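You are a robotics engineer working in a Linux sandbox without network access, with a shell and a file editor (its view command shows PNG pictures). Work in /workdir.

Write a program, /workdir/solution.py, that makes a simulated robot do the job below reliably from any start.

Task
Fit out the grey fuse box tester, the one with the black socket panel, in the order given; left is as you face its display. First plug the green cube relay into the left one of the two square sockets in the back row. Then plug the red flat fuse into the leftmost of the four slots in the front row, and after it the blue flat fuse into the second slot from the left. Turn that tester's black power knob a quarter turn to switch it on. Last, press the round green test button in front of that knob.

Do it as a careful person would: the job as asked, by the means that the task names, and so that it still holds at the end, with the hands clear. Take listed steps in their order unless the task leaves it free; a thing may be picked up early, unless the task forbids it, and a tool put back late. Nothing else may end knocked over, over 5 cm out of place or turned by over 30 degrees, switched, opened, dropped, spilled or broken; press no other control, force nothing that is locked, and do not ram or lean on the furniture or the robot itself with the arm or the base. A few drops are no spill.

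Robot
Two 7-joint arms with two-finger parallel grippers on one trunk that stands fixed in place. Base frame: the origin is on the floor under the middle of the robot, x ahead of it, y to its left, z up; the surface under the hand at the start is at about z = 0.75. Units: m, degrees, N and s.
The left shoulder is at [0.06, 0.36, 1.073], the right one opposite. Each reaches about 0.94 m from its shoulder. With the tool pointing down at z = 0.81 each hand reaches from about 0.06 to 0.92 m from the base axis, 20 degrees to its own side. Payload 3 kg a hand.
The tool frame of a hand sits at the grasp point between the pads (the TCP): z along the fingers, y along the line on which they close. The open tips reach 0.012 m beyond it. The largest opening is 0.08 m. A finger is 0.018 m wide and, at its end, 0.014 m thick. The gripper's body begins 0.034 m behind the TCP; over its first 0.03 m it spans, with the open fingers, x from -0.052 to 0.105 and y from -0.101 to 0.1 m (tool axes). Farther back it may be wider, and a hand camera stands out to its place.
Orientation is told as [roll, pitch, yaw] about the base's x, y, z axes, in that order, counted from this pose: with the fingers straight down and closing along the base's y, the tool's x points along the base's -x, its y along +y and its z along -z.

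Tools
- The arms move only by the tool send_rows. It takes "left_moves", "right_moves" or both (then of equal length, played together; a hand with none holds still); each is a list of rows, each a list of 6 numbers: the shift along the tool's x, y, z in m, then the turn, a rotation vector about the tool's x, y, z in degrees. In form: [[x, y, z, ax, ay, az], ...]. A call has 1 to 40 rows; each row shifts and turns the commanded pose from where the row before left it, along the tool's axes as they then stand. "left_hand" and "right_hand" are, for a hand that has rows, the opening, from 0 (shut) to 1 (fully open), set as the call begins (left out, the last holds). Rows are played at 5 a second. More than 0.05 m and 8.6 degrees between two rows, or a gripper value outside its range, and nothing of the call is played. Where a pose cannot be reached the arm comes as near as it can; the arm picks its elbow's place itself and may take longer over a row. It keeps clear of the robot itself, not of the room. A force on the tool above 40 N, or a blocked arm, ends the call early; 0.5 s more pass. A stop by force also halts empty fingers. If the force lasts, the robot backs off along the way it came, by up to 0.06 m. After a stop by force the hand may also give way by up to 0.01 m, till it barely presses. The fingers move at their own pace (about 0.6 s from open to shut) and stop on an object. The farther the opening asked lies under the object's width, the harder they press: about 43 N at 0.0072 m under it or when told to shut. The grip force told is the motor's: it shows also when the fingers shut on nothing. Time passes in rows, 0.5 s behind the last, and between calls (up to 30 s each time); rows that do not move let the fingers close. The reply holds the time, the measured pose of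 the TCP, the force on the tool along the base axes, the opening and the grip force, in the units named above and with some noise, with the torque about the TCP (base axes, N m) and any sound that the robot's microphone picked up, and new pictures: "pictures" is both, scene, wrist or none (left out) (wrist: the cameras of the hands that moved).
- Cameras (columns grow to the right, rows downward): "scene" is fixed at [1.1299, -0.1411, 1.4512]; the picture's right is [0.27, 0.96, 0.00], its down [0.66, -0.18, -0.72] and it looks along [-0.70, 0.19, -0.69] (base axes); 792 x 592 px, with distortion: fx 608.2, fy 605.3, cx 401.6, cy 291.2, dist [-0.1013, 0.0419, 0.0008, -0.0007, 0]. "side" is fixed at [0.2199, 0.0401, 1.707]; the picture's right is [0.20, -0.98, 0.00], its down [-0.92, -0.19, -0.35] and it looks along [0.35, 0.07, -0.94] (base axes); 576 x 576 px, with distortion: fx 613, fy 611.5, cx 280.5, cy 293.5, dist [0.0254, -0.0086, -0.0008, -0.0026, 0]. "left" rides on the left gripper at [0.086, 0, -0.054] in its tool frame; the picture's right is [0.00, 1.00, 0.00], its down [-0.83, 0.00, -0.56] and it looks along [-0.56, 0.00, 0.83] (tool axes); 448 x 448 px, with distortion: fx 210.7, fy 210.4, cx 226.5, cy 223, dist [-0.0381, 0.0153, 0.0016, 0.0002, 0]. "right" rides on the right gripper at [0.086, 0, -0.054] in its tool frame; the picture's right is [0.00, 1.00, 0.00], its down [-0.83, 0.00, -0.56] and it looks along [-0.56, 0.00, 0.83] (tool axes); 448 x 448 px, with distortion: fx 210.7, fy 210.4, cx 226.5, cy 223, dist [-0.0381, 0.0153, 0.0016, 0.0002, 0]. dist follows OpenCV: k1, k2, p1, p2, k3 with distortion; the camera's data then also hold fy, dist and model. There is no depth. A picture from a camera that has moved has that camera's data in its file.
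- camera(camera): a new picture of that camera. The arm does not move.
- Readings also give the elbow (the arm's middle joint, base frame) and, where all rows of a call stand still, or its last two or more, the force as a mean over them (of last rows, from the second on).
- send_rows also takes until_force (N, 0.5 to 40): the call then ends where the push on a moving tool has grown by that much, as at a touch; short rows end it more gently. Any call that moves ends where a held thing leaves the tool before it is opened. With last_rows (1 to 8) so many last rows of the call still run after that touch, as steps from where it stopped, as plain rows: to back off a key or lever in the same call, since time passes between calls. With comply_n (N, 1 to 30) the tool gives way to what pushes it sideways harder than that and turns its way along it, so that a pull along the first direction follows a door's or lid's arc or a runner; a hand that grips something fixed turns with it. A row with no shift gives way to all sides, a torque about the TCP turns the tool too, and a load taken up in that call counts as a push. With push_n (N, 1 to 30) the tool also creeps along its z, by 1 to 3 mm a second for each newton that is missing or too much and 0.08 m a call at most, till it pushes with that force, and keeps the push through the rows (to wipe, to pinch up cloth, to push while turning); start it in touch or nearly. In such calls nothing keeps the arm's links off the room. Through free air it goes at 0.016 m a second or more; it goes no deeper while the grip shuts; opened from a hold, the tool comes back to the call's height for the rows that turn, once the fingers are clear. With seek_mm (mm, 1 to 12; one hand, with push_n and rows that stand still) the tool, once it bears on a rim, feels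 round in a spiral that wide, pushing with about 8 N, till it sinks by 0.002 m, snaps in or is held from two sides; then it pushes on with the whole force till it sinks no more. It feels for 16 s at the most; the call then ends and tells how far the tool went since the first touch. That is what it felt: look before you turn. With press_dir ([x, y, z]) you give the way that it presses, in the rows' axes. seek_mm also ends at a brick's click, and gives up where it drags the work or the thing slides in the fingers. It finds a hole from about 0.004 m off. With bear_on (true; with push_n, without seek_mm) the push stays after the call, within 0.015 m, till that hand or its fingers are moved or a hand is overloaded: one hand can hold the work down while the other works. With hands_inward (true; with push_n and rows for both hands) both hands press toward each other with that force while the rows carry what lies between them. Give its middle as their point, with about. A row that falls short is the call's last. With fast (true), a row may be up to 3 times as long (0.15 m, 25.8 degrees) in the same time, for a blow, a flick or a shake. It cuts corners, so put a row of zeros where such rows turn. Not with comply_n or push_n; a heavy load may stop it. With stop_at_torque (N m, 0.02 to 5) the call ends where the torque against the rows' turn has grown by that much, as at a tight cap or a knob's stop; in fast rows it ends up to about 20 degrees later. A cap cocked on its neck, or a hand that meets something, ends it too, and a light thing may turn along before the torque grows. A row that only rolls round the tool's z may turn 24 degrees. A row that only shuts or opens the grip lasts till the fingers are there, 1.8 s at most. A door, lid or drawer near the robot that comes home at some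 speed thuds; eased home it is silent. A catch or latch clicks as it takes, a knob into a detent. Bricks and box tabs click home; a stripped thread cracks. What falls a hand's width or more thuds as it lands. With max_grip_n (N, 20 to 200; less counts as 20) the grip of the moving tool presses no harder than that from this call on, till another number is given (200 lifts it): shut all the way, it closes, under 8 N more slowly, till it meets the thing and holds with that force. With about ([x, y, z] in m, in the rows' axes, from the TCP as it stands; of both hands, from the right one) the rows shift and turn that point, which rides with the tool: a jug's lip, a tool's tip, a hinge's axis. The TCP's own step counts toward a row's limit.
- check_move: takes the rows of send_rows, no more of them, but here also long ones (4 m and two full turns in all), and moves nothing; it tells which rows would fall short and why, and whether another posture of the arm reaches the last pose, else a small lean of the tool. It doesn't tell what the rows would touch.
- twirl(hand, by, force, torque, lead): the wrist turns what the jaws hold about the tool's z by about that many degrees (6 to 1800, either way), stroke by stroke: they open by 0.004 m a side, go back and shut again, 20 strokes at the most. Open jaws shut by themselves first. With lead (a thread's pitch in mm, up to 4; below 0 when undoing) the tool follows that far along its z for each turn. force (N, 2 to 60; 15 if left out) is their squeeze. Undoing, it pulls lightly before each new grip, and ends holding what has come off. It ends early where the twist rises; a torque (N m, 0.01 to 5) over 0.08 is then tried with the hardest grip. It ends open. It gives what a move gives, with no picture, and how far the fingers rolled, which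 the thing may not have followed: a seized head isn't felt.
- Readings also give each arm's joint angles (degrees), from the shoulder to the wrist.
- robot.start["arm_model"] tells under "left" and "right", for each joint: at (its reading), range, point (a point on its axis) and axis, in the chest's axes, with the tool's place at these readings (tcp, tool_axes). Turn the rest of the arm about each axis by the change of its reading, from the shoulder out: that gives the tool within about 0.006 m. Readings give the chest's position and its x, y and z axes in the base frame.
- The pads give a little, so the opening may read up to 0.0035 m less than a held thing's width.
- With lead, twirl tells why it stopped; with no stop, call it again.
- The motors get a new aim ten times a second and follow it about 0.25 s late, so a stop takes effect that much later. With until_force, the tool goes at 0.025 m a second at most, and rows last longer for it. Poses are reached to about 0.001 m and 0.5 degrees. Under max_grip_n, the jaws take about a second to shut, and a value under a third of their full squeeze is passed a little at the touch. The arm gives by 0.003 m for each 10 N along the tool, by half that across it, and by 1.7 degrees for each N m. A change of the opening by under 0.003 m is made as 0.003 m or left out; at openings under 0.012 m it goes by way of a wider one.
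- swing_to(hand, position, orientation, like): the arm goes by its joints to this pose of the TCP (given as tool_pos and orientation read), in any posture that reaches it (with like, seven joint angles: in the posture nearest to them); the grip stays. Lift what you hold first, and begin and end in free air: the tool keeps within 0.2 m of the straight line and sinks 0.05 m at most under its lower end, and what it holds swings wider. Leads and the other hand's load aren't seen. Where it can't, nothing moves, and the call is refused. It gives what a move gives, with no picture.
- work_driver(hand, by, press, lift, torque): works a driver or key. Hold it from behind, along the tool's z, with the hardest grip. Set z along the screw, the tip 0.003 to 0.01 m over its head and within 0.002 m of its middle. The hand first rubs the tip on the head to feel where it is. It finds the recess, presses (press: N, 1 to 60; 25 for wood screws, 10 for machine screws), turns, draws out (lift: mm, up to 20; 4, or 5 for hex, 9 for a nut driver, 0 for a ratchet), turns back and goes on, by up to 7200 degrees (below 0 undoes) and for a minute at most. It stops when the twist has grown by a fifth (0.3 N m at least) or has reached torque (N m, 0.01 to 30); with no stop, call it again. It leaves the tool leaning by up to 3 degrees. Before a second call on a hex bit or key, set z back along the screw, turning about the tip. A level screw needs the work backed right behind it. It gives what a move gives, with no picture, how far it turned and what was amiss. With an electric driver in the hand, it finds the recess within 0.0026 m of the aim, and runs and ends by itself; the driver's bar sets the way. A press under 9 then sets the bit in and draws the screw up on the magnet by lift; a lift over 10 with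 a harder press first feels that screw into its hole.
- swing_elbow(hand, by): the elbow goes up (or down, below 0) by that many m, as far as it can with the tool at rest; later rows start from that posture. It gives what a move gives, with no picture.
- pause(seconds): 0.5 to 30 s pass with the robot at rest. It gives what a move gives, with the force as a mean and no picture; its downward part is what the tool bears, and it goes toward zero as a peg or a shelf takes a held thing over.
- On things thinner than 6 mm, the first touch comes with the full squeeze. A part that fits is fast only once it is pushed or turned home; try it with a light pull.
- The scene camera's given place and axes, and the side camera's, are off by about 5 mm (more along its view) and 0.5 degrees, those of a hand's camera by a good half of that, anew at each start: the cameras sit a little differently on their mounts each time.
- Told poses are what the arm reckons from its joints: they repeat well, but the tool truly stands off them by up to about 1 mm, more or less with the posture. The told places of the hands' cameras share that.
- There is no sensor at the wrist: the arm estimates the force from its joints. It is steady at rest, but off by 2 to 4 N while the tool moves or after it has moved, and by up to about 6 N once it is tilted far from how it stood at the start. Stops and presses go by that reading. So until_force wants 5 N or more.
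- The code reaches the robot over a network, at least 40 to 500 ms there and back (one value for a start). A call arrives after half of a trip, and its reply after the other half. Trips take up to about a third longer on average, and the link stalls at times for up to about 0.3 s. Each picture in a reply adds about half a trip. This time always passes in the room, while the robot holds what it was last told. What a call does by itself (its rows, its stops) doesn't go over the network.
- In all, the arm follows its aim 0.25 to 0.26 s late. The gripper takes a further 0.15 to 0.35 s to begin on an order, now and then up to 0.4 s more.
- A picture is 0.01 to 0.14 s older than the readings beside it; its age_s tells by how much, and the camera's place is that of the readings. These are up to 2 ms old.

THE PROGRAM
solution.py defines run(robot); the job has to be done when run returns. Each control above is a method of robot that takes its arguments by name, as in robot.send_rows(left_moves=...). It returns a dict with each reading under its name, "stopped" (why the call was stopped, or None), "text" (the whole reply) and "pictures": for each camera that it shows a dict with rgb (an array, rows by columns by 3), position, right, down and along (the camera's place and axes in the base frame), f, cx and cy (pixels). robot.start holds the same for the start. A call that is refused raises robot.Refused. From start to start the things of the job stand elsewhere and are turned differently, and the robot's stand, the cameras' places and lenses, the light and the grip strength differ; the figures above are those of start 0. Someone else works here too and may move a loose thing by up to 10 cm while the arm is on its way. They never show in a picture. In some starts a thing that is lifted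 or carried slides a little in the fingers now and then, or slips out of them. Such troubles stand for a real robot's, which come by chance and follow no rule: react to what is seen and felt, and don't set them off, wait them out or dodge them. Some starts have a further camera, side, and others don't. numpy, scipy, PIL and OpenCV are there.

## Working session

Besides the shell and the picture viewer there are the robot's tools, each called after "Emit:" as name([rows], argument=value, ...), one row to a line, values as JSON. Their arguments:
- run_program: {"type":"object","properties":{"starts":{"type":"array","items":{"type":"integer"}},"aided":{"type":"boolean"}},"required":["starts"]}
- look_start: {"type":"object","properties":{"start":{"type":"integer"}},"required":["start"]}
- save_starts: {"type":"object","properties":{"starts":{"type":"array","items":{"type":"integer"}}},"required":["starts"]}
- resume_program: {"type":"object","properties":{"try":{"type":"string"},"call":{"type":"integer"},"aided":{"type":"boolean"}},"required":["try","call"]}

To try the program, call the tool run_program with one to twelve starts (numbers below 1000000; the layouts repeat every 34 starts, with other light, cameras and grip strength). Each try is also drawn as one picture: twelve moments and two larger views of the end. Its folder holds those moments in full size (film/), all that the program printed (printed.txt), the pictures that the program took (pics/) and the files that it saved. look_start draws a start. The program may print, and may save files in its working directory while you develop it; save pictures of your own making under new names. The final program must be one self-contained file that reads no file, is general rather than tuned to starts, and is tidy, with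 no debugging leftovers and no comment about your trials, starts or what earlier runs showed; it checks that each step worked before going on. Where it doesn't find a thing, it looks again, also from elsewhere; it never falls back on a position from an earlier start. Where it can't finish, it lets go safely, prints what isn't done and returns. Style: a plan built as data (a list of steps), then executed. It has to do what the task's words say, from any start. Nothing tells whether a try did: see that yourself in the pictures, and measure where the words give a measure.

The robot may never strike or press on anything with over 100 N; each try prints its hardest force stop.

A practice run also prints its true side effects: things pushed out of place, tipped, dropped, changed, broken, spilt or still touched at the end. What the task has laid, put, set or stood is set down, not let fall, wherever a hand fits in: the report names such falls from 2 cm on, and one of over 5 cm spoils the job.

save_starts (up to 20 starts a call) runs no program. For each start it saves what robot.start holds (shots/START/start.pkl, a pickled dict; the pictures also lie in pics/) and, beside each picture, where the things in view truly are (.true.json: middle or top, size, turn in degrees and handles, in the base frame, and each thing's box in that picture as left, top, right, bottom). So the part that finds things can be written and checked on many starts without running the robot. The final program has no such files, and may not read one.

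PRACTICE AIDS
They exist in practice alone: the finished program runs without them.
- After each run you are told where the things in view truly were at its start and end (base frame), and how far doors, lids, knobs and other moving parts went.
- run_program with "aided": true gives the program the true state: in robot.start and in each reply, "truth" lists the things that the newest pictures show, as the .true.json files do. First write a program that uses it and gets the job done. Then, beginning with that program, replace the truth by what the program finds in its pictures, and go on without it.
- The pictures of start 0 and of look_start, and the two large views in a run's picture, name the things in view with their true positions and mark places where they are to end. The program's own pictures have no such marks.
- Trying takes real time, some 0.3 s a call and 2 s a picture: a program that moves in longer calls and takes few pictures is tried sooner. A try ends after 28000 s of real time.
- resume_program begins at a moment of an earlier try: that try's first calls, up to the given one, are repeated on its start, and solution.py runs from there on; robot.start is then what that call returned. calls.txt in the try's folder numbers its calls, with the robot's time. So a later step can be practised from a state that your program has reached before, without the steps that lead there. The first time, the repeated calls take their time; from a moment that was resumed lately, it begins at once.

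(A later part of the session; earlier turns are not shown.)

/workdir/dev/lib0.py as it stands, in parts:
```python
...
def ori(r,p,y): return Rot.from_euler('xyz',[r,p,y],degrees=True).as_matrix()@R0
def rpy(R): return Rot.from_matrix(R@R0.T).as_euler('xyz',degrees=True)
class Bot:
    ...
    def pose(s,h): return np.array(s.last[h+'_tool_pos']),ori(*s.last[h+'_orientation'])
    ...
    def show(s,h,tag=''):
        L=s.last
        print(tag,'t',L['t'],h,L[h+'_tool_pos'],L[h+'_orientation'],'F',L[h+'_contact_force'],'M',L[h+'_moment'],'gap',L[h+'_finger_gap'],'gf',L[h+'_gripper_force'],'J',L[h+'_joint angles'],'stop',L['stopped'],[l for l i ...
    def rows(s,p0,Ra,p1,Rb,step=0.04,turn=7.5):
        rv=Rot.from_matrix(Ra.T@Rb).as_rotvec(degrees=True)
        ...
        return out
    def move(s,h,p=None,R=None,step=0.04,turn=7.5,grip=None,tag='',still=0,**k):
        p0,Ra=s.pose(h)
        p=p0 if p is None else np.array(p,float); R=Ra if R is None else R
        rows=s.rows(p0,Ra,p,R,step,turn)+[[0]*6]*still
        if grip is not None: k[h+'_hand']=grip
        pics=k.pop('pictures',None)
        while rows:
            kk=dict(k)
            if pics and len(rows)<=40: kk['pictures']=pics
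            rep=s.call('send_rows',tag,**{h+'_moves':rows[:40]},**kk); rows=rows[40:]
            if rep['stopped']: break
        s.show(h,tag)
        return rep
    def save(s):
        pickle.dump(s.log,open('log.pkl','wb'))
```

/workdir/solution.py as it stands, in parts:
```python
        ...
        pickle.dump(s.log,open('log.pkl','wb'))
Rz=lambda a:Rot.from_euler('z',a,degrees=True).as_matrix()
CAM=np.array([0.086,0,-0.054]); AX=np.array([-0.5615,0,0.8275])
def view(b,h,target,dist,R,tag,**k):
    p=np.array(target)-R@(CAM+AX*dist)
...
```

View /workdir/m.png

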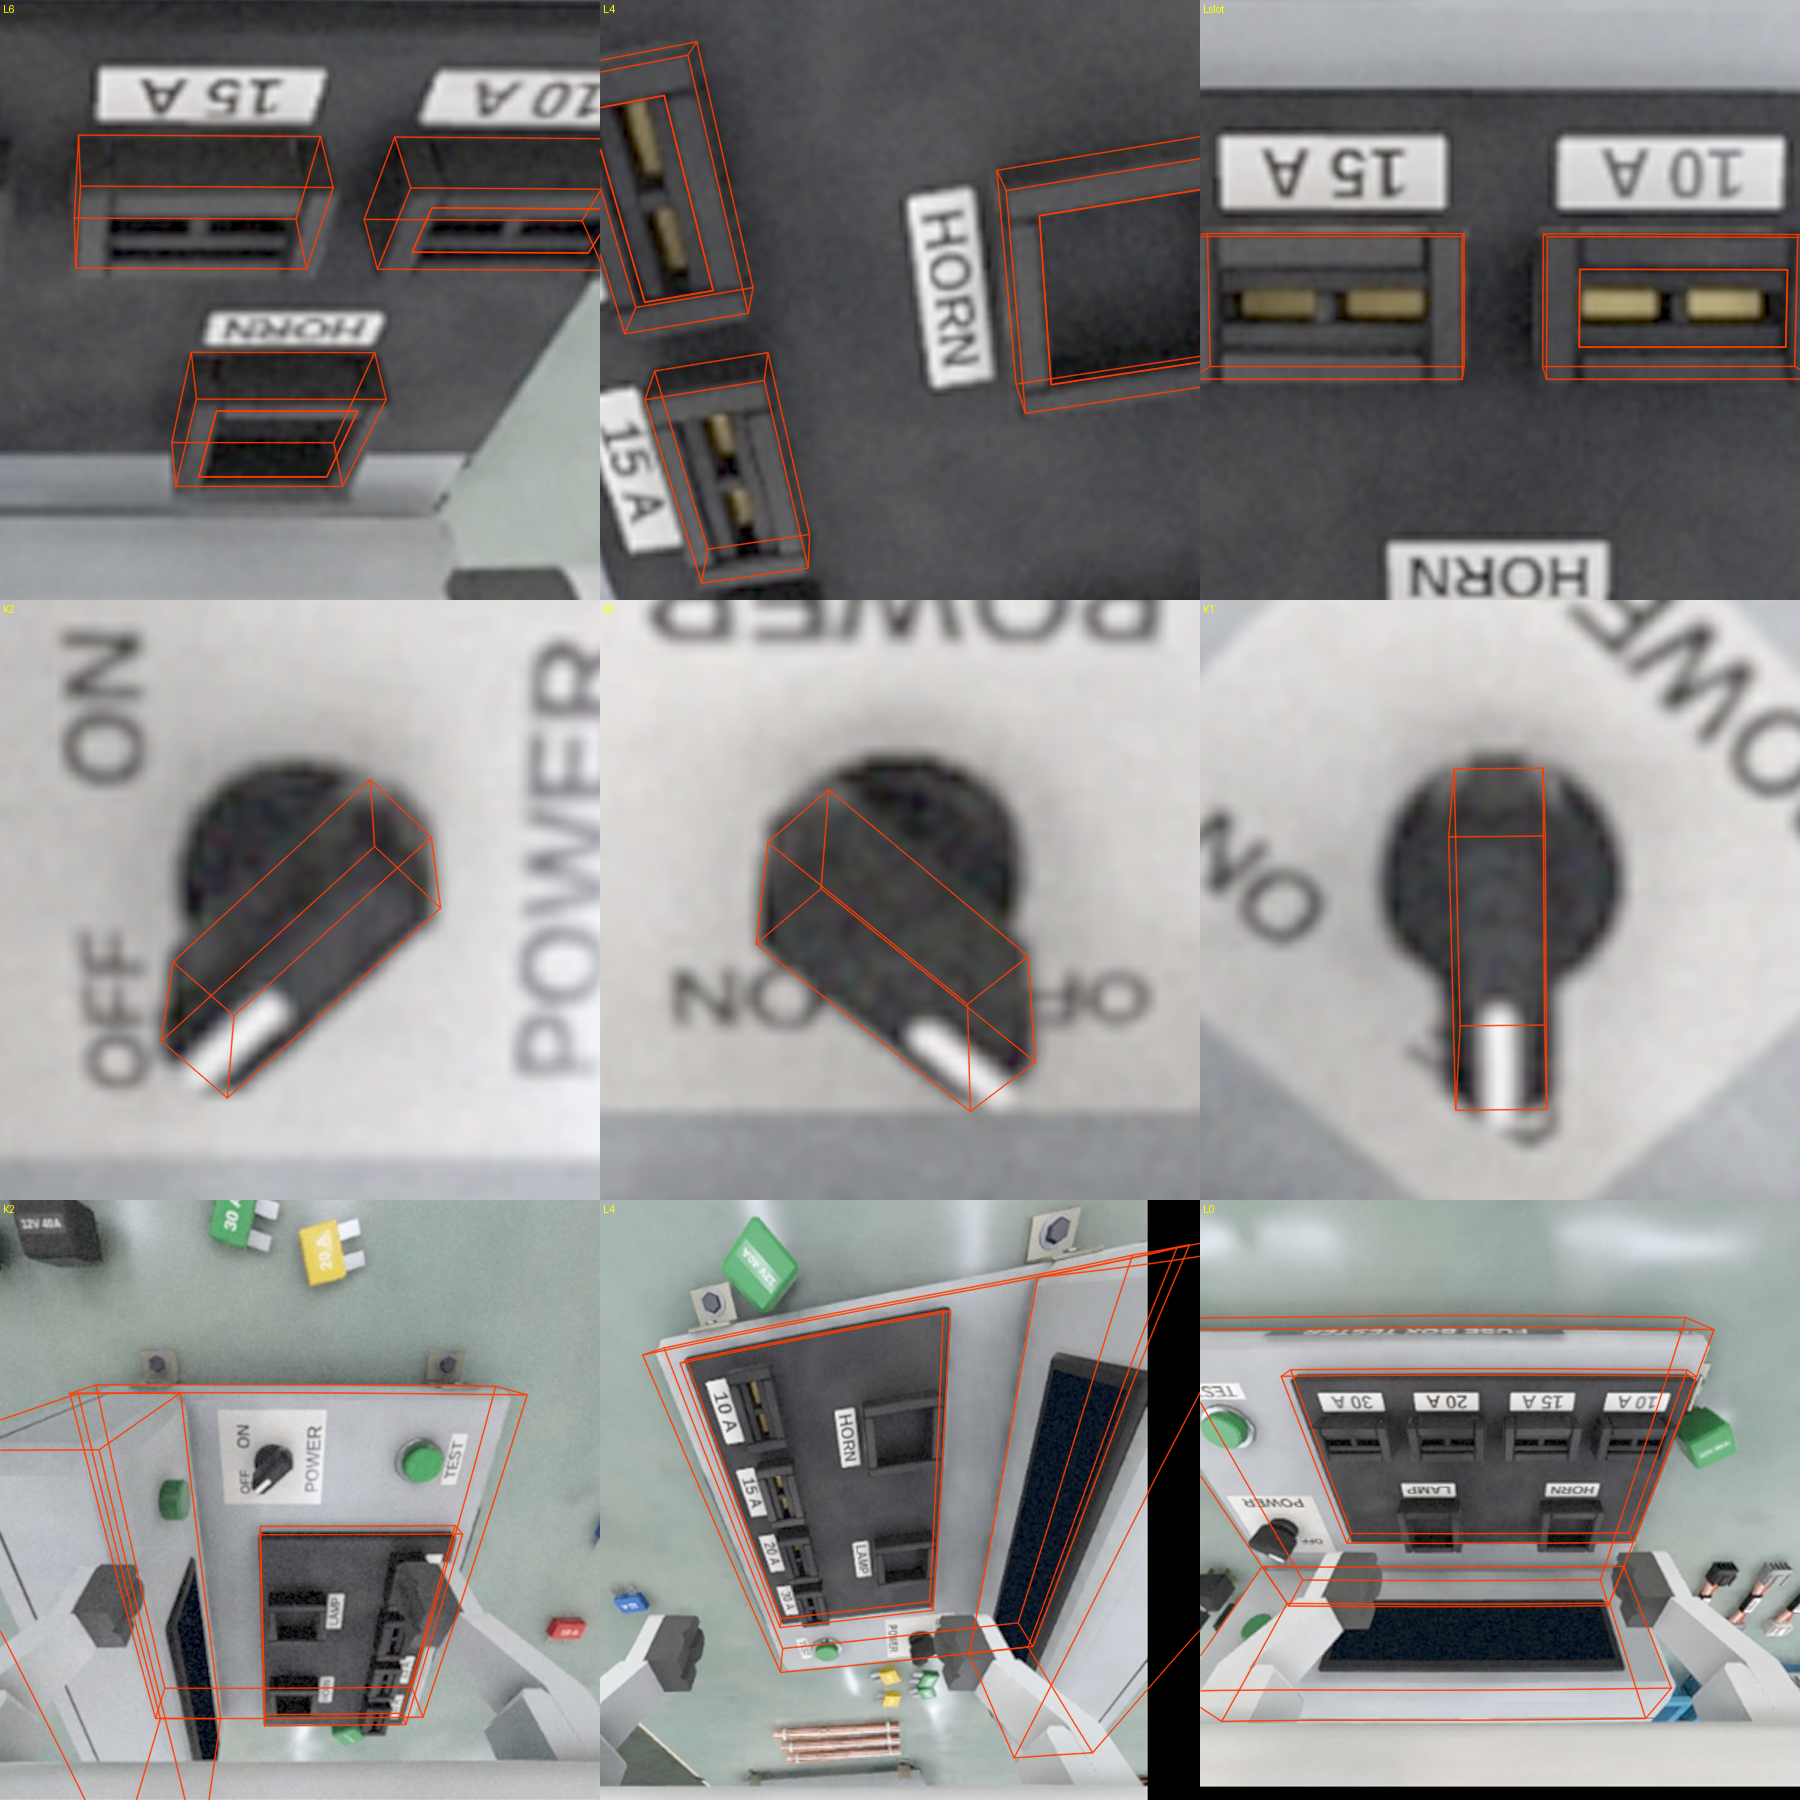

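```bash
cd /workdir; python3 - <<'E'
s=open('dev/lib0.py').read()
s=s.replace("""print(tag,'t',L['t'],h,L[h+'_tool_pos'],L[h+'_orientation'],'F',L[h+'_contact_force'],'M',L[h+'_moment'],'gap',L[h+'_finger_gap'],'gf',L[h+'_gripper_force'],'J',L[h+'_joint angles'],'stop',L['stopped'],[l for l in L['text'].split('\\n') if not l.startswith(('left_','right_','chest','t:'))])""",
"""print(tag,L['t'],h[0],L[h+'_tool_pos'],L[h+'_orientation'],'F',L[h+'_contact_force'],'M',L[h+'_moment'],'gap',L[h+'_finger_gap'],L[h+'_gripper_force'],'J',[round(x) for x in L[h+'_joint angles']],[l[:150] for l in L['text'].split('\\n') if not l.startswith(('left_','right_','chest','t:')) and 'allow a turn' not in l],file=open('out.txt','a'))
    def say(s,*a): print(*a,file=open('out.txt','a'))
    def truth(s,near,names=('relay','fuse'),r=0.06):
        for t in s.last.get('truth',[]):
            c=t.get('centre')
            if c and np.linalg.norm(np.array(c[:2])-near[:2])<r: s.say('   TRUE',t['name'],c,t.get('yaw'),t.get('tilt'),t.get('now'),t.get('foot_top_z'))""")
s+="""
Rz=lambda a:Rot.from_euler('z',a,degrees=True).as_matrix()
"""
open('dev/lib0.py','w').write(s)
E
cat > dev/e4.py <<'E'
def run(robot):
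  b=Bot(robot)
  try:
    T={t['name']:t for t in robot.start['truth']}
    S=np.array(T['fuse box tester horn relay socket']['top'])
    rel=[t for t in robot.start['truth'] if t['name']=='cube relay' and t['centre'][1]>0][0]
    b.move('right',[0.45,-0.45,1.1])
    h='left'
    yaw=(rel['yaw']+45)%90-45; c=np.array(rel['centre'])
    b.move(h,c+[0,0,0.07],ori(0,0,yaw),grip=0.6,still=2,pictures='wrist',tag='rhover')
    b.move(h,c+[0,0,0.015],step=0.02,still=2)
    b.move(h,grip=0,still=2,pictures='wrist',tag='rgrip')
    b.move(h,c+[0,0,0.09],step=0.02)
    b.move(h,S+[0,0,0.055],ori(0,0,0),still=2,pictures='wrist',tag='rabove');b.truth(S)
    b.move(h,S+[0,0,0.02],step=0.001,until_force=6,pictures='wrist',tag='rtouch');b.truth(S)
    for f in (10,20,30):
        b.move(h,still=4,push_n=f,pictures='wrist',tag='rpush%d'%f);b.truth(S)
    b.move(h,b.pose(h)[0]+[0,0,0.004],step=0.001,until_force=5,pictures='wrist',tag='rpull');b.truth(S)
    b.move(h,grip=0.6,still=2)
    b.move(h,S+[-0.02,0,0.10],pictures='wrist',tag='rdone');b.truth(S)
    b.move(h,[0.45,0.45,1.1])
    h='right'
    F=S+[-0.272,-0.027,-0.04]
    R=Rz(-90)@ori(0,50,0)
    sa=0.008
    G=F+[0,-0.017+sa-0.0038,0.0154]
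    b.move(h,G+[0,-0.02,0.05],R,grip=0.55,still=2,pictures='wrist',tag='fhover')
    b.move(h,G+[0,0,0.008],R,step=0.02,still=2)
    b.move(h,G+[0,0,-0.003],R,step=0.001,until_force=5,tag='ftouch')
    b.move(h,np.r_[G[:2],b.pose(h)[0][2]+0.0008],R,still=2,pictures='wrist',tag='fpre')
    b.move(h,grip=0,still=2,pictures='wrist',tag='fgrip');b.truth(F)
    p,Rg=b.pose(h)
    b.move(h,p+[0,0,0.06],pictures='wrist',tag='flift');b.truth(F)
    # fuse frame: x width, y thickness(label normal), z blades
    Rf=np.array([[1,0,0],[0,0,1],[0,1,0]]).T*np.array([-1,1,1]); 
    pf=F+[0,0,0.0045]
    Rt=np.array([[0,1,0],[-1,0,0],[0,0,-1]],float).T; 
    if np.linalg.det(Rt)*np.linalg.det(Rf)<0: Rt[:,0]*=-1
    slot=S+[-0.077,0.028,0]
    Ri=Rt@Rf.T@Rg; pi=slot+[0,0,0.017]+Rt@Rf.T@(p-pf)
    b.say(rpy(Ri),pi)
    b.move(h,pi+[0,0,0.03],Ri,still=2,pictures='wrist',tag='fabove');b.truth(slot)
    b.move(h,pi+[0,0,0.018],Ri,still=2,pictures='wrist',tag='fabove2');b.truth(slot)
    b.move(h,pi+[0,0,-0.01],Ri,step=0.001,until_force=6,pictures='wrist',tag='fin');b.truth(slot)
    for f in (10,20):
        b.move(h,still=4,push_n=f,press_dir=list(map(float,Ri.T@[0,0,-1])),pictures='wrist',tag='fpush%d'%f);b.truth(slot)
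    b.move(h,grip=0.55,still=2,pictures='wrist',tag='fopen');b.truth(slot)
    b.move(h,pi+[-0.01,0,0.06],pictures='wrist',tag='fdone');b.truth(slot)
    b.move(h,slot+[0,0,0.07],ori(0,0,0),grip=0,pictures='wrist',tag='ftop');b.truth(slot)
    b.move(h,slot+[0,0,0.035],step=0.001,until_force=6,pictures='wrist',tag='ftop1');b.truth(slot)
    for f in (15,30):
        b.move(h,still=4,push_n=f,pictures='wrist',tag='ftop%d'%f);b.truth(slot)
    b.move(h,slot+[0,0,0.12],pictures='both',tag='fend');b.truth(slot)
    K=S+[0.018,-0.225,0]
    b.move(h,K+[0,0,0.12])
    for x in (0.10,0.07):
        b.move(h,K+[x,0.05,0.12]);b.move(h,K+[x,0.05,0.085],step=0.002,until_force=5,tag='top%g'%x);b.move(h,K+[x,0.05,0.12])
    b.move(h,K+[0,0,0.07],grip=0.5)
    for yaw in (45,35,28,-45,-30):
        b.move(h,K+[0,0,0.06],ori(0,0,yaw));b.move(h,K+[0,0,0.014],step=0.002,until_force=5,tag='knob%d'%yaw);b.move(h,K+[0,0,0.06])
  finally: b.save()
E
cat dev/lib0.py dev/e4.py > solution.py
```

```text
(no output)
```

Emit:
run_program(starts=[0], aided=true)

```text
start 0: the program ran to its end; ended at 383 s after 85 calls; force stops 2, the hardest at 66 N; side effects: fuse10 is still touched; picture: runs/006_start0/film.png
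truly, at the start (base frame, m): cube relay middle [0.53, 0.324, 0.768], turned 135.0 degrees; fuse box tester horn relay socket top [0.772, 0.11, 0.79], turned -90.0 degrees; flat-pin fuse middle [0.5, 0.083, 0.754], turned -180.0 degrees; fuse box tester ten-amp slot top [0.695, 0.138, 0.79], turned -90.0 degrees; flat-pin fuse middle [0.5, -0.037, 0.754], turned -180.0 degrees; fuse box tester fifteen-amp slot top [0.695, 0.083, 0.79], turned -90.0 degrees; fuse box tester power switch middle [0.79, -0.115, 0.793], turned to 0.0 degrees (shut 0.0, open 90.0); fuse box tester test button middle [0.695, -0.115, 0.786], slid to -0.0 (shut 0.0, open 0.005); flat-pin fuse middle [0.755, -0.236, 0.754], turned -74.0 degrees; flat-pin fuse middle [0.755, -0.298, 0.754], turned -103.0 degrees; wire bundle middle [0.67, -0.38, 0.758], turned 179.0 degrees; flat-pin fuse middle [0.805, -0.251, 0.754], turned -106.0 degrees; flat-pin fuse middle [0.804, -0.288, 0.754], turned -76.0 degrees; wire bundle middle [0.67, -0.43, 0.758], turned -179.0 degrees; cube relay middle [0.901, -0.241, 0.768], turned -179.0 degrees; wire bundle middle [0.67, -0.48, 0.758], turned -179.0 degrees
truly, at the end (base frame, m): cube relay middle [0.5, 0.246, 0.768], turned 126.0 degrees; fuse box tester horn relay socket top [0.772, 0.11, 0.79], turned -90.0 degrees; flat-pin fuse middle [0.553, 0.121, 0.754], turned -144.0 degrees; fuse box tester ten-amp slot top [0.695, 0.138, 0.79], turned -90.0 degrees; flat-pin fuse middle [0.5, -0.037, 0.754], turned -180.0 degrees; fuse box tester fifteen-amp slot top [0.695, 0.083, 0.79], turned -90.0 degrees; fuse box tester power switch middle [0.79, -0.115, 0.793], turned to 0.0 degrees (shut 0.0, open 90.0); fuse box tester test button middle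 [0.695, -0.115, 0.786], slid to -0.0 (shut 0.0, open 0.005); fuse box tester ten-amp contact middle [0.695, 0.138, 0.791], slid to -0.0 (shut 0.0, open 0.002); fuse box tester fifteen-amp contact middle [0.695, 0.083, 0.791], slid to -0.0 (shut 0.0, open 0.002); jumper harness middle [0.95, 0.3, 0.757], turned 179.0 degrees; jumper harness middle [0.95, 0.36, 0.757], turned -178.0 degrees; flat-pin fuse middle [0.755, -0.236, 0.754], turned -74.0 degrees; jumper harness middle [0.95, 0.42, 0.757], turned -180.0 degrees; flat-pin fuse middle [0.805, -0.251, 0.754], turned -106.0 degrees; cube relay middle [0.901, -0.241, 0.768], turned -179.0 degrees
truly, parts that move: fuse box tester power switch turns from 0 (shut) to 90 (open) degrees: 0 at the start, 0 to 0 on the way, 0 at the end; fuse box tester test button slides from 0 (shut) to 5 (open) mm: -0 at the start, -0 to -0 on the way, -0 at the end; taping machine hood turns from 0 (shut) to 85 (open) degrees: -0 at the start, -0 to -0 on the way, -0 at the end; continuity tester test button slides from 0 (shut) to 5 (open) mm: -0 at the start, -0 to -0 on the way, -0 at the end; fuse box tester fifteen-amp contact slides from 0 (shut) to 2 (open) mm: -0 at the start, -0 to -0 on the way, -0 at the end; fuse box tester ten-amp contact slides from 0 (shut) to 2 (open) mm: -0 at the start, -0 to -0 on the way, -0 at the end; fuse box tester twenty-amp contact slides from 0 (shut) to 2 (open) mm: -0 at the start, -0 to -0 on the way, -0 at the end
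```

```bash
cd /workdir; d=$(ls -d runs/*|tail -1); echo $d; cat $d/out.txt | sed 's/the force on the tool changed.*/force/' | cut -c1-260
```

```text
runs/006_start0
 2.3 r [0.4493, -0.4504, 1.0997] [0.1, -0.1, 0.0] F [1.2, 0.2, 1.5] M [0.01, 0.09, 0.05] gap 0.08 0.1 J [-4, -28, -8, 142, -4, 65, -10] []
rhover 5.2 l [0.5302, 0.3234, 0.838] [-0.2, 0.1, -44.9] F [0.2, 2.9, -0.7] M [-0.43, 0.31, 0.12] gap 0.048 0.0 J [3, 13, 1, 143, 0, 24, -40] []
 7.2 l [0.5301, 0.3246, 0.7833] [-0.2, 0.1, -44.8] F [1.2, 0.9, -1.9] M [-0.18, 0.52, 0.13] gap 0.048 0.1 J [3, 22, 1, 141, -1, 17, -40] []
rgrip 9.2 l [0.53, 0.3246, 0.7834] [-0.2, 0.1, -44.8] F [1.0, 1.0, -1.9] M [-0.18, 0.51, 0.12] gap 0.0 29.9 J [3, 22, 1, 141, -1, 17, -40] []
 11.0 l [0.5295, 0.324, 0.8578] [-0.2, 0.0, -44.8] F [1.6, 2.1, -1.7] M [-0.32, 0.5, -0.03] gap 0.0 29.6 J [3, 10, 2, 143, 0, 27, -40] []
rabove 14.0 l [0.7712, 0.1083, 0.8452] [0.2, 0.0, -0.2] F [-0.4, 1.0, -1.5] M [-0.15, 0.44, -0.05] gap 0.0 30.2 J [21, 53, -3, 71, 2, 56, 18] []
rtouch 22.2 l [0.7711, 0.109, 0.8093] [0.2, 0.0, -0.2] F [-0.4, 1.2, -0.8] M [-0.2, 0.26, 0.21] gap 0.0 30.1 J [21, 56, -2, 70, 2, 54, 18] []
rpush10 24.2 l [0.7712, 0.1089, 0.8024] [0.1, 0.0, -0.2] F [-6.4, 4.4, 10.7] M [-0.33, 0.41, 0.1] gap 0.0 29.6 J [21, 57, -2, 70, 2, 53, 18] []
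rpush20 26.2 l [0.7712, 0.1089, 0.8024] [0.0, 0.0, -0.2] F [-11.1, 6.0, 19.5] M [-0.31, 0.5, 0.11] gap 0.0 30.1 J [21, 57, -2, 70, 2, 53, 18] []
rpush30 28.2 l [0.7712, 0.1089, 0.8024] [0.0, 0.0, -0.2] F [-16.3, 8.2, 30.1] M [-0.28, 0.64, 0.14] gap 0.0 29.7 J [21, 58, -2, 70, 2, 53, 18] []
rpull 29.6 l [0.7715, 0.109, 0.8025] [0.2, 0.1, -0.2] F [0.5, 0.7, 0.8] M [0.01, 0.35, 0.19] gap 0.0 29.9 J [21, 57, -2, 70, 2, 53, 18] ["stopped in row 2 (left hand): force
 36.0 l [0.7716, 0.1098, 0.8023] [0.1, 0.0, 0.0] F [1.0, 3.3, -1.6] M [0.04, 0.31, 0.15] gap 0.0024 0.2 J [21, 57, -2, 70, 2, 53, 18] []
rdone 37.1 l [0.7709, 0.1097, 0.8049] [0.0, -0.2, 0.0] F [0.6, 1.4, -0.6] M [-0.09, 0.39, 0.18] gap 0.0022 0.1 J [21, 57, -2, 71, 2, 53, 18] ['stops so far: 1, the hardest at 65 N', 'stopped in row 2 (left hand): the force on the tool passed its limit at 65 N 
 38.5 l [0.7654, 0.1104, 0.8069] [-0.4, -0.4, -0.1] F [6.6, -0.4, -2.0] M [-0.22, 0.31, 0.15] gap 0.0011 0.0 J [21, 55, -2, 74, 2, 51, 18] ['stops so far: 2, the hardest at 66 N', 'stopped in row 2 (left hand): the force on the tool passed its limit at 66 N (t
fhover 42.8 r [0.4995, 0.0497, 0.8147] [-0.3, 50.0, -89.9] F [-1.0, -0.1, 1.0] M [-0.19, -0.24, 0.0] gap 0.0439 0.0 J [18, 33, 21, 120, 94, 29, 36] ['stops so far: 2, the hardest at 66 N']
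 44.7 r [0.5005, 0.0705, 0.774] [-0.1, 50.0, -90.3] F [0.3, -0.8, 0.7] M [-0.21, -0.18, 0.28] gap 0.0439 0.1 J [20, 41, 21, 115, 98, 27, 32] ['stops so far: 2, the hardest at 66 N']
ftouch 48.0 r [0.5006, 0.0701, 0.7647] [0.4, 50.1, -89.9] F [0.7, -1.0, 1.1] M [-0.04, -0.11, 0.35] gap 0.0439 0.0 J [20, 42, 21, 114, 99, 27, 30] ['stops so far: 2, the hardest at 66 N', "stopped in row 12 (right hand): force
fpre 49.5 r [0.4996, 0.07, 0.7651] [0.2, 49.8, -89.7] F [0.4, -0.6, 1.8] M [-0.22, -0.11, 0.22] gap 0.0439 0.1 J [20, 42, 21, 114, 98, 27, 30] ['stops so far: 2, the hardest at 66 N']
fgrip 51.3 r [0.4997, 0.07, 0.7651] [0.2, 49.8, -89.7] F [0.4, -0.8, 1.9] M [-0.22, -0.12, 0.2] gap 0.0281 43.2 J [20, 42, 21, 114, 98, 27, 30] ['stops so far: 2, the hardest at 66 N']
   TRUE flat-pin fuse [0.5, 0.083, 0.755] 180.0 90 None [0.75, 0.759]
flift 52.7 r [0.4996, 0.0702, 0.825] [0.2, 49.7, -89.7] F [-0.1, -0.6, 0.4] M [0.03, -0.19, 0.16] gap 0.0281 43.0 J [20, 33, 22, 119, 94, 27, 39] ['stops so far: 2, the hardest at 66 N']
   TRUE flat-pin fuse [0.5, 0.083, 0.814] -180.0 90 None [0.81, 0.819]
[ -0.19277246 -40.19933629   0.25351684] [0.6844 0.1377 0.82  ]
fabove 54.9 r [0.5586, 0.0909, 0.8329] [17.9, 22.4, -56.3] F [0.9, -0.4, 0.0] M [0.05, 0.06, 0.06] gap 0.0281 43.8 J [37, 36, 6, 110, 50, 20, 56] ['right hand out of reach, approached as far as the arm can: row 6 (row 6: the arm would meet the other arm; short
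   TRUE fuse box tester fifteen-amp contact [0.695, 0.083, 0.791] None None -0.0 None
   TRUE fuse box tester ten-amp contact [0.695, 0.138, 0.791] None None -0.0 None
fabove2 56.0 r [0.5585, 0.0909, 0.8329] [17.9, 22.4, -56.3] F [0.9, -0.3, -0.2] M [0.03, 0.05, 0.06] gap 0.0281 42.0 J [37, 36, 6, 110, 50, 20, 56] ['right hand out of reach, approached as far as the arm can: row 1 (row 1: the arm would meet the other arm; sho
   TRUE fuse box tester fifteen-amp contact [0.695, 0.083, 0.791] None None -0.0 None
   TRUE fuse box tester ten-amp contact [0.695, 0.138, 0.791] None None -0.0 None
fin 87.0 r [0.579, 0.0948, 0.8253] [19.3, 11.8, -48.4] F [1.4, -1.9, 0.2] M [0.07, 0.11, 0.17] gap 0.0281 42.8 J [44, 39, -2, 106, 38, 19, 58] ['stops so far: 2, the hardest at 66 N']
   TRUE fuse box tester fifteen-amp contact [0.695, 0.083, 0.791] None None -0.0 None
   TRUE fuse box tester ten-amp contact [0.695, 0.138, 0.791] None None -0.0 None
fpush10 89.0 r [0.5743, 0.105, 0.8176] [19.3, 11.8, -48.4] F [2.3, -1.2, 0.5] M [0.15, 0.09, 0.3] gap 0.0281 43.7 J [46, 40, -3, 105, 40, 19, 58] ['stops so far: 2, the hardest at 66 N']
   TRUE fuse box tester fifteen-amp contact [0.695, 0.083, 0.791] None None -0.0 None
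   TRUE fuse box tester ten-amp contact [0.695, 0.138, 0.791] None None -0.0 None
fpush20 91.0 r [0.5673, 0.1229, 0.8038] [19.3, 11.7, -48.4] F [1.8, -1.4, 0.9] M [0.16, 0.09, 0.32] gap 0.0281 42.8 J [47, 43, -3, 103, 40, 18, 60] ['stops so far: 2, the hardest at 66 N']
   TRUE fuse box tester fifteen-amp contact [0.695, 0.083, 0.791] None None -0.0 None
   TRUE fuse box tester ten-amp contact [0.695, 0.138, 0.791] None None -0.0 None
fopen 93.1 r [0.5674, 0.1228, 0.8039] [19.3, 11.8, -48.4] F [1.9, -1.3, 1.0] M [0.15, 0.1, 0.31] gap 0.0439 0.1 J [47, 43, -3, 103, 40, 18, 60] ['stops so far: 2, the hardest at 66 N']
   TRUE fuse box tester fifteen-amp contact [0.695, 0.083, 0.791] None None -0.0 None
   TRUE fuse box tester ten-amp contact [0.695, 0.138, 0.791] None None -0.0 None
fdone 94.3 r [0.5674, 0.1228, 0.804] [19.3, 11.8, -48.4] F [1.7, -1.4, 0.8] M [0.17, 0.08, 0.3] gap 0.0439 0.1 J [47, 43, -3, 103, 40, 18, 60] ['right hand out of reach, approached as far as the arm can: row 1 (row 1: the arm would meet the other arm; short by
   TRUE fuse box tester fifteen-amp contact [0.695, 0.083, 0.791] None None -0.0 None
   TRUE fuse box tester ten-amp contact [0.695, 0.138, 0.791] None None -0.0 None
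ftop 96.0 r [0.5674, 0.1228, 0.804] [19.3, 11.8, -48.4] F [1.9, -1.4, 0.9] M [0.15, 0.09, 0.32] gap 0.0 31.0 J [47, 43, -3, 103, 40, 18, 60] ['right hand out of reach, approached as far as the arm can: row 1 (row 1: the arm would meet the other arm; short by 0
   TRUE fuse box tester fifteen-amp contact [0.695, 0.083, 0.791] None None -0.0 None
   TRUE fuse box tester ten-amp contact [0.695, 0.138, 0.791] None None -0.0 None
ftop1 126.4 r [0.5698, 0.1228, 0.8038] [19.3, 11.8, -48.4] F [0.9, 0.2, 0.1] M [0.14, 0.08, 0.21] gap 0.0 31.3 J [31, 44, 14, 105, 12, 14, 78] ['stops so far: 2, the hardest at 66 N']
   TRUE fuse box tester fifteen-amp contact [0.695, 0.083, 0.791] None None -0.0 None
   TRUE fuse box tester ten-amp contact [0.695, 0.138, 0.791] None None -0.0 None
ftop15 128.4 r [0.5729, 0.1316, 0.7824] [19.3, 11.8, -48.4] F [1.3, -0.8, 0.4] M [-0.07, 0.02, 0.27] gap 0.0 31.1 J [32, 47, 13, 101, 11, 13, 79] ['stops so far: 2, the hardest at 66 N']
   TRUE fuse box tester fifteen-amp contact [0.695, 0.083, 0.791] None None -0.0 None
   TRUE fuse box tester ten-amp contact [0.695, 0.138, 0.791] None None -0.0 None
ftop30 130.4 r [0.5756, 0.137, 0.7751] [19.0, 11.4, -48.6] F [-11.1, -12.0, 25.6] M [-0.7, 0.25, -0.04] gap 0.0 31.7 J [33, 49, 12, 99, 11, 14, 80] ['stops so far: 2, the hardest at 66 N']
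   TRUE fuse box tester fifteen-amp contact [0.695, 0.083, 0.791] None None -0.0 None
   TRUE fuse box tester ten-amp contact [0.695, 0.138, 0.791] None None -0.0 None
fend 131.6 r [0.577, 0.1384, 0.7754] [19.0, 11.5, -48.4] F [-7.8, -7.1, 16.4] M [-0.54, 0.0, -0.05] gap 0.0 30.8 J [33, 49, 12, 99, 11, 14, 79] ['right hand out of reach, approached as far as the arm can: row 1 (row 1: the arm would meet the other arm; short b
   TRUE fuse box tester fifteen-amp contact [0.695, 0.083, 0.791] None None -0.0 None
   TRUE fuse box tester ten-amp contact [0.695, 0.138, 0.791] None None -0.0 None
 133.0 r [0.5771, 0.1385, 0.7754] [19.0, 11.5, -48.4] F [-7.3, -7.3, 16.9] M [-0.55, 0.01, -0.05] gap 0.0 30.8 J [33, 49, 12, 99, 11, 14, 79] ['right hand out of reach, approached as far as the arm can: row 1 (row 1: the arm would meet the other arm; short by 
 134.0 r [0.5771, 0.1385, 0.7754] [19.0, 11.5, -48.4] F [-7.3, -7.3, 16.8] M [-0.56, 0.0, -0.07] gap 0.0 31.0 J [33, 49, 12, 99, 11, 14, 79] ['right hand out of reach, approached as far as the arm can: row 1 (row 1: the arm would meet the other arm; short by 0
top0.1 177.0 r [0.5774, 0.1387, 0.7754] [19.1, 11.6, -48.4] F [-7.3, -5.9, 16.3] M [-0.53, -0.01, -0.07] gap 0.0 31.0 J [33, 49, 12, 98, 11, 14, 79] ['the right wrist leant on something, up to 5 N', 'stops so far: 2, the hardest at 66 N']
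 178.0 r [0.5774, 0.1387, 0.7754] [19.1, 11.6, -48.4] F [-7.1, -5.9, 16.3] M [-0.53, 0.0, -0.07] gap 0.0 30.7 J [33, 49, 12, 98, 11, 14, 79] ['right hand out of reach, approached as far as the arm can: row 1 (row 1: the arm would meet the other arm; short by 0
 179.1 r [0.5774, 0.1388, 0.7754] [19.1, 11.6, -48.4] F [-7.0, -6.0, 16.3] M [-0.51, 0.01, -0.06] gap 0.0 31.4 J [33, 49, 12, 98, 11, 14, 79] ['right hand out of reach, approached as far as the arm can: row 1 (row 1: the arm would meet the other arm; short by 
top0.07 219.7 r [0.5778, 0.1394, 0.7756] [19.2, 11.6, -48.4] F [-6.4, -5.0, 16.1] M [-0.52, -0.01, -0.06] gap 0.0 31.0 J [33, 49, 12, 98, 11, 14, 79] ['the right wrist leant on something, up to 5 N', 'stops so far: 2, the hardest at 66 N']
 220.7 r [0.5778, 0.1394, 0.7756] [19.2, 11.6, -48.4] F [-6.4, -5.0, 16.1] M [-0.51, -0.02, -0.06] gap 0.0 31.6 J [33, 49, 12, 98, 11, 14, 79] ['right hand out of reach, approached as far as the arm can: row 1 (row 1: the arm would meet the other arm; short by
 222.1 r [0.5756, 0.1352, 0.7813] [16.9, 11.2, -48.6] F [4.0, 2.2, 9.1] M [-0.12, -0.03, 0.16] gap 0.0391 0.0 J [34, 48, 11, 98, 11, 17, 80] ['right hand out of reach, approached as far as the arm can: row 1 (row 1: the arm would meet the other arm; short by 0
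 223.6 r [0.5761, 0.1367, 0.7821] [17.2, 11.2, -48.3] F [0.7, -0.8, -0.4] M [0.05, 0.04, 0.16] gap 0.04 0.0 J [34, 48, 11, 98, 11, 17, 80] ['right hand out of reach, approached as far as the arm can: row 1 (row 1: the arm would meet the other arm; short by 0.0
knob45 224.6 r [0.576, 0.1366, 0.782] [17.2, 11.2, -48.3] F [0.6, -0.9, 0.3] M [0.02, 0.07, 0.12] gap 0.04 0.0 J [34, 48, 11, 98, 11, 17, 80] ['hardest press of base, trunk or arm so far: 69 N', 'stops so far: 5, the hardest at 66 N', 'stopped in row 1 (left h
 225.7 r [0.576, 0.1366, 0.782] [17.2, 11.2, -48.3] F [0.7, -0.9, 0.3] M [0.03, 0.07, 0.13] gap 0.04 0.1 J [34, 48, 11, 98, 11, 17, 80] ['right hand out of reach, approached as far as the arm can: row 1 (row 1: the arm would meet the other arm; short by 0.037 
 226.7 r [0.576, 0.1366, 0.782] [17.2, 11.2, -48.3] F [0.8, -0.9, 0.3] M [0.03, 0.08, 0.12] gap 0.04 0.0 J [34, 48, 11, 98, 11, 17, 80] ['right hand out of reach, approached as far as the arm can: row 1 (row 1: the arm would meet the other arm; short by 0.028 
knob35 264.2 r [0.5768, 0.1354, 0.7819] [17.2, 11.2, -48.3] F [1.1, 0.8, 0.5] M [-0.15, 0.07, 0.17] gap 0.04 0.0 J [33, 48, 11, 99, 11, 17, 80] ['hardest press of base, trunk or arm so far: 69 N', 'stops so far: 5, the hardest at 66 N']
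 265.2 r [0.5768, 0.1354, 0.7819] [17.2, 11.2, -48.3] F [1.0, 0.7, 0.6] M [-0.14, 0.05, 0.16] gap 0.04 0.0 J [33, 48, 11, 99, 11, 17, 80] ['right hand out of reach, approached as far as the arm can: row 1 (row 1: the arm would meet the other arm; short by 0.03
 266.2 r [0.5768, 0.1354, 0.7819] [17.2, 11.2, -48.3] F [1.1, 0.5, 0.7] M [-0.13, 0.08, 0.17] gap 0.04 0.1 J [33, 48, 11, 99, 11, 17, 80] ['right hand out of reach, approached as far as the arm can: row 1 (row 1: the arm would meet the other arm; short by 0.03
knob28 303.3 r [0.5768, 0.1354, 0.7819] [17.2, 11.2, -48.3] F [1.2, 0.8, 0.6] M [-0.14, 0.07, 0.17] gap 0.04 0.2 J [33, 48, 11, 99, 11, 17, 80] ['hardest press of base, trunk or arm so far: 69 N', 'stops so far: 5, the hardest at 66 N']
 304.4 r [0.5768, 0.1354, 0.7819] [17.2, 11.2, -48.3] F [1.1, 0.6, 0.8] M [-0.13, 0.07, 0.17] gap 0.04 0.1 J [33, 48, 11, 99, 11, 17, 80] ['right hand out of reach, approached as far as the arm can: row 1 (row 1: the arm would meet the other arm; short by 0.03
 305.4 r [0.5768, 0.1354, 0.7819] [17.2, 11.2, -48.3] F [1.1, 0.6, 0.7] M [-0.13, 0.06, 0.17] gap 0.04 0.1 J [33, 48, 11, 99, 11, 17, 80] ['right hand out of reach, approached as far as the arm can: row 1 (row 1: the arm would meet the other arm; short by 0.03
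knob-45 342.5 r [0.5768, 0.1354, 0.7819] [17.2, 11.2, -48.3] F [1.1, 0.7, 0.7] M [-0.14, 0.05, 0.15] gap 0.04 0.1 J [33, 48, 11, 99, 11, 17, 80] ['hardest press of base, trunk or arm so far: 69 N', 'stops so far: 5, the hardest at 66 N']
 343.5 r [0.5768, 0.1354, 0.7819] [17.2, 11.2, -48.3] F [1.1, 0.7, 0.6] M [-0.13, 0.06, 0.15] gap 0.04 0.0 J [33, 48, 11, 99, 11, 17, 80] ['right hand out of reach, approached as far as the arm can: row 1 (row 1: the arm would meet the other arm; short by 0.03
 344.6 r [0.5768, 0.1354, 0.7819] [17.2, 11.2, -48.3] F [1.1, 0.8, 0.7] M [-0.15, 0.06, 0.16] gap 0.04 0.1 J [33, 48, 11, 99, 11, 17, 80] ['right hand out of reach, approached as far as the arm can: row 1 (row 1: the arm would meet the other arm; short by 0.03
knob-30 381.8 r [0.5768, 0.1354, 0.7819] [17.2, 11.2, -48.3] F [1.2, 0.7, 0.8] M [-0.15, 0.07, 0.16] gap 0.04 0.1 J [33, 48, 11, 99, 11, 17, 80] ['hardest press of base, trunk or arm so far: 69 N', 'stops so far: 5, the hardest at 66 N']
 382.8 r [0.5768, 0.1354, 0.7819] [17.2, 11.2, -48.3] F [1.0, 0.8, 0.8] M [-0.15, 0.06, 0.15] gap 0.04 0.1 J [33, 48, 11, 99, 11, 17, 80] ['right hand out of reach, approached as far as the arm can: row 1 (row 1: the arm would meet the other arm; short by 0.03
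```

```bash
cd /workdir; python3 - <<'E'
s=open('dev/lib0.py').read()
s=s.replace("""        s.show(h,tag)
""","""        if tag or rep['stopped'] or 'out of reach' in rep['text']: s.show(h,tag)
        if (rep['stopped'] and 'as much as was asked' not in rep['stopped'] or 'out of reach' in rep['text']) and not lax: raise RuntimeError('stop')
""").replace("still=0,**k","still=0,lax=False,**k")
s=s.replace("and 'allow a turn' not in l]","and 'allow a turn' not in l and 'so far' not in l]")
s=s.replace("if c and np.linalg","if c and np.linalg").replace("r=0.06","r=0.03")
s=s.replace("    def save(s):","""    def find(s,name,near):
        return min([t for t in s.last['truth'] if t['name']==name],key=lambda t:np.linalg.norm(np.array(t['centre'][:2])-near[:2]))
    def save(s):""")
open('dev/lib0.py','w').write(s)
s=open('dev/e4.py').read()
s=s.replace("""    b.move(h,c+[0,0,0.015],step""","""    rel=b.find('cube relay',c);yaw=(rel['yaw']+45)%90-45; c=np.array(rel['centre'])
    b.move(h,c+[0,0,0.07],ori(0,0,yaw),still=2,pictures='wrist',tag='rhover2')
    b.move(h,c+[0,0,0.015],step""")
s=s.replace("b.move(h,c+[0,0,0.09],step=0.02)","assert b.last['left_finger_gap']>.02;b.move(h,c+[0,0,0.09],step=0.02)")
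s=s.replace("b.move(h,S+[-0.02,0,0.10],pictures","b.move(h,S+[0,0,0.07],step=.01);b.move(h,S+[-0.02,0,0.10],pictures")
open('dev/e4.py','w').write(s)
E
cat > dev/out.sh <<'E'
#!/bin/bash
d=${1:-$(ls -dt /workdir/runs/*|head -1)}; echo $d; cat $d/out.txt | sed 's/the force on the tool changed.*/force/; s/, /,/g; s/ \[\]$//' | cut -c1-${2:-250}
E
chmod +x dev/out.sh; cat dev/lib0.py dev/e4.py > solution.py
```

```text
(no output)
```

Emit:
run_program(starts=[0], aided=true)

```text
start 0: the program crashed; ended at 94 s after 36 calls; force stops 0; side effects: none; picture: runs/007_start0/film.png
truly, at the start (base frame, m): cube relay middle [0.53, 0.324, 0.768], turned 135.0 degrees; fuse box tester horn relay socket top [0.772, 0.11, 0.79], turned -90.0 degrees; flat-pin fuse middle [0.5, 0.083, 0.754], turned -180.0 degrees; fuse box tester ten-amp slot top [0.695, 0.138, 0.79], turned -90.0 degrees; flat-pin fuse middle [0.5, -0.037, 0.754], turned -180.0 degrees; fuse box tester fifteen-amp slot top [0.695, 0.083, 0.79], turned -90.0 degrees; fuse box tester power switch middle [0.79, -0.115, 0.793], turned to 0.0 degrees (shut 0.0, open 90.0); fuse box tester test button middle [0.695, -0.115, 0.786], slid to -0.0 (shut 0.0, open 0.005); flat-pin fuse middle [0.755, -0.236, 0.754], turned -74.0 degrees; flat-pin fuse middle [0.755, -0.298, 0.754], turned -103.0 degrees; wire bundle middle [0.67, -0.38, 0.758], turned 179.0 degrees; flat-pin fuse middle [0.805, -0.251, 0.754], turned -106.0 degrees; flat-pin fuse middle [0.804, -0.288, 0.754], turned -76.0 degrees; wire bundle middle [0.67, -0.43, 0.758], turned -179.0 degrees; cube relay middle [0.901, -0.241, 0.768], turned -179.0 degrees; wire bundle middle [0.67, -0.48, 0.758], turned -179.0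 degrees
truly, at the end (base frame, m): cube relay middle [0.773, 0.111, 0.808], turned 180.0 degrees; fuse box tester horn relay socket top [0.772, 0.11, 0.79], turned -90.0 degrees; flat-pin fuse middle [0.554, 0.095, 0.754], turned -180.0 degrees; fuse box tester ten-amp slot top [0.695, 0.138, 0.79], turned -90.0 degrees; flat-pin fuse middle [0.5, -0.037, 0.754], turned -180.0 degrees; fuse box tester fifteen-amp slot top [0.695, 0.083, 0.79], turned -90.0 degrees; fuse box tester power switch middle [0.79, -0.115, 0.793], turned to 0.0 degrees (shut 0.0, open 90.0); fuse box tester test button middle [0.695, -0.115, 0.786], slid to -0.0 (shut 0.0, open 0.005); fuse box tester thirty-amp contact middle [0.695, -0.027, 0.791], slid to -0.0 (shut 0.0, open 0.002); cube relay middle [0.901, -0.241, 0.768], turned -179.0 degrees; flat-pin fuse middle [0.755, -0.236, 0.754], turned -74.0 degrees; fuse box tester twenty-amp contact middle [0.695, 0.028, 0.791], slid to -0.0 (shut 0.0, open 0.002); flat-pin fuse middle [0.805, -0.251, 0.754], turned -106.0 degrees; cube relay middle [0.959, -0.24, 0.768], turned 173.0 degrees; flat-pin fuse middle [0.804, -0.288, 0.754], turned -76.0 degrees; fuse box tester fifteen-amp contact middle [0.695, 0.083, 0.791], slid to -0.0 (shut 0.0, open 0.002)
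truly, parts that move: fuse box tester power switch turns from 0 (shut) to 90 (open) degrees: 0 at the start, 0 to 0 on the way, 0 at the end; fuse box tester test button slides from 0 (shut) to 5 (open) mm: -0 at the start, -0 to -0 on the way, -0 at the end; taping machine hood turns from 0 (shut) to 85 (open) degrees: -0 at the start, -0 to -0 on the way, -0 at the end; continuity tester test button slides from 0 (shut) to 5 (open) mm: -0 at the start, -0 to -0 on the way, -0 at the end; fuse box tester ten-amp contact slides from 0 (shut) to 2 (open) mm: -0 at the start, -0 to -0 on the way, -0 at the end; fuse box tester fifteen-amp contact slides from 0 (shut) to 2 (open) mm: -0 at the start, -0 to -0 on the way, -0 at the end; fuse box tester twenty-amp contact slides from 0 (shut) to 2 (open) mm: -0 at the start, -0 to -0 on the way, -0 at the end; fuse box tester thirty-amp contact slides from 0 (shut) to 2 (open) mm: -0 at the start, -0 to -0 on the way, -0 at the end
Traceback (most recent call last):
  File "solution.py", line 109, in run
    b.move(h,K+[x,0.05,0.12]);b.move(h,K+[x,0.05,0.085],step=0.002,until_force=5,tag='top%g'%x);b.move(h,K+[x,0.05,0.12])
    ~~~~~~^^^^^^^^^^^^^^^^^^^
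  File "solution.py", line 43, in move
    if (rep['stopped'] and 'as much as was asked' not in rep['stopped'] or 'out of reach' in rep['text']) and not lax: raise RuntimeError('stop')
                                                                                                                       ^^^^^^^^^^^^^^^^^^^^^^^^^^
RuntimeError: stop
```

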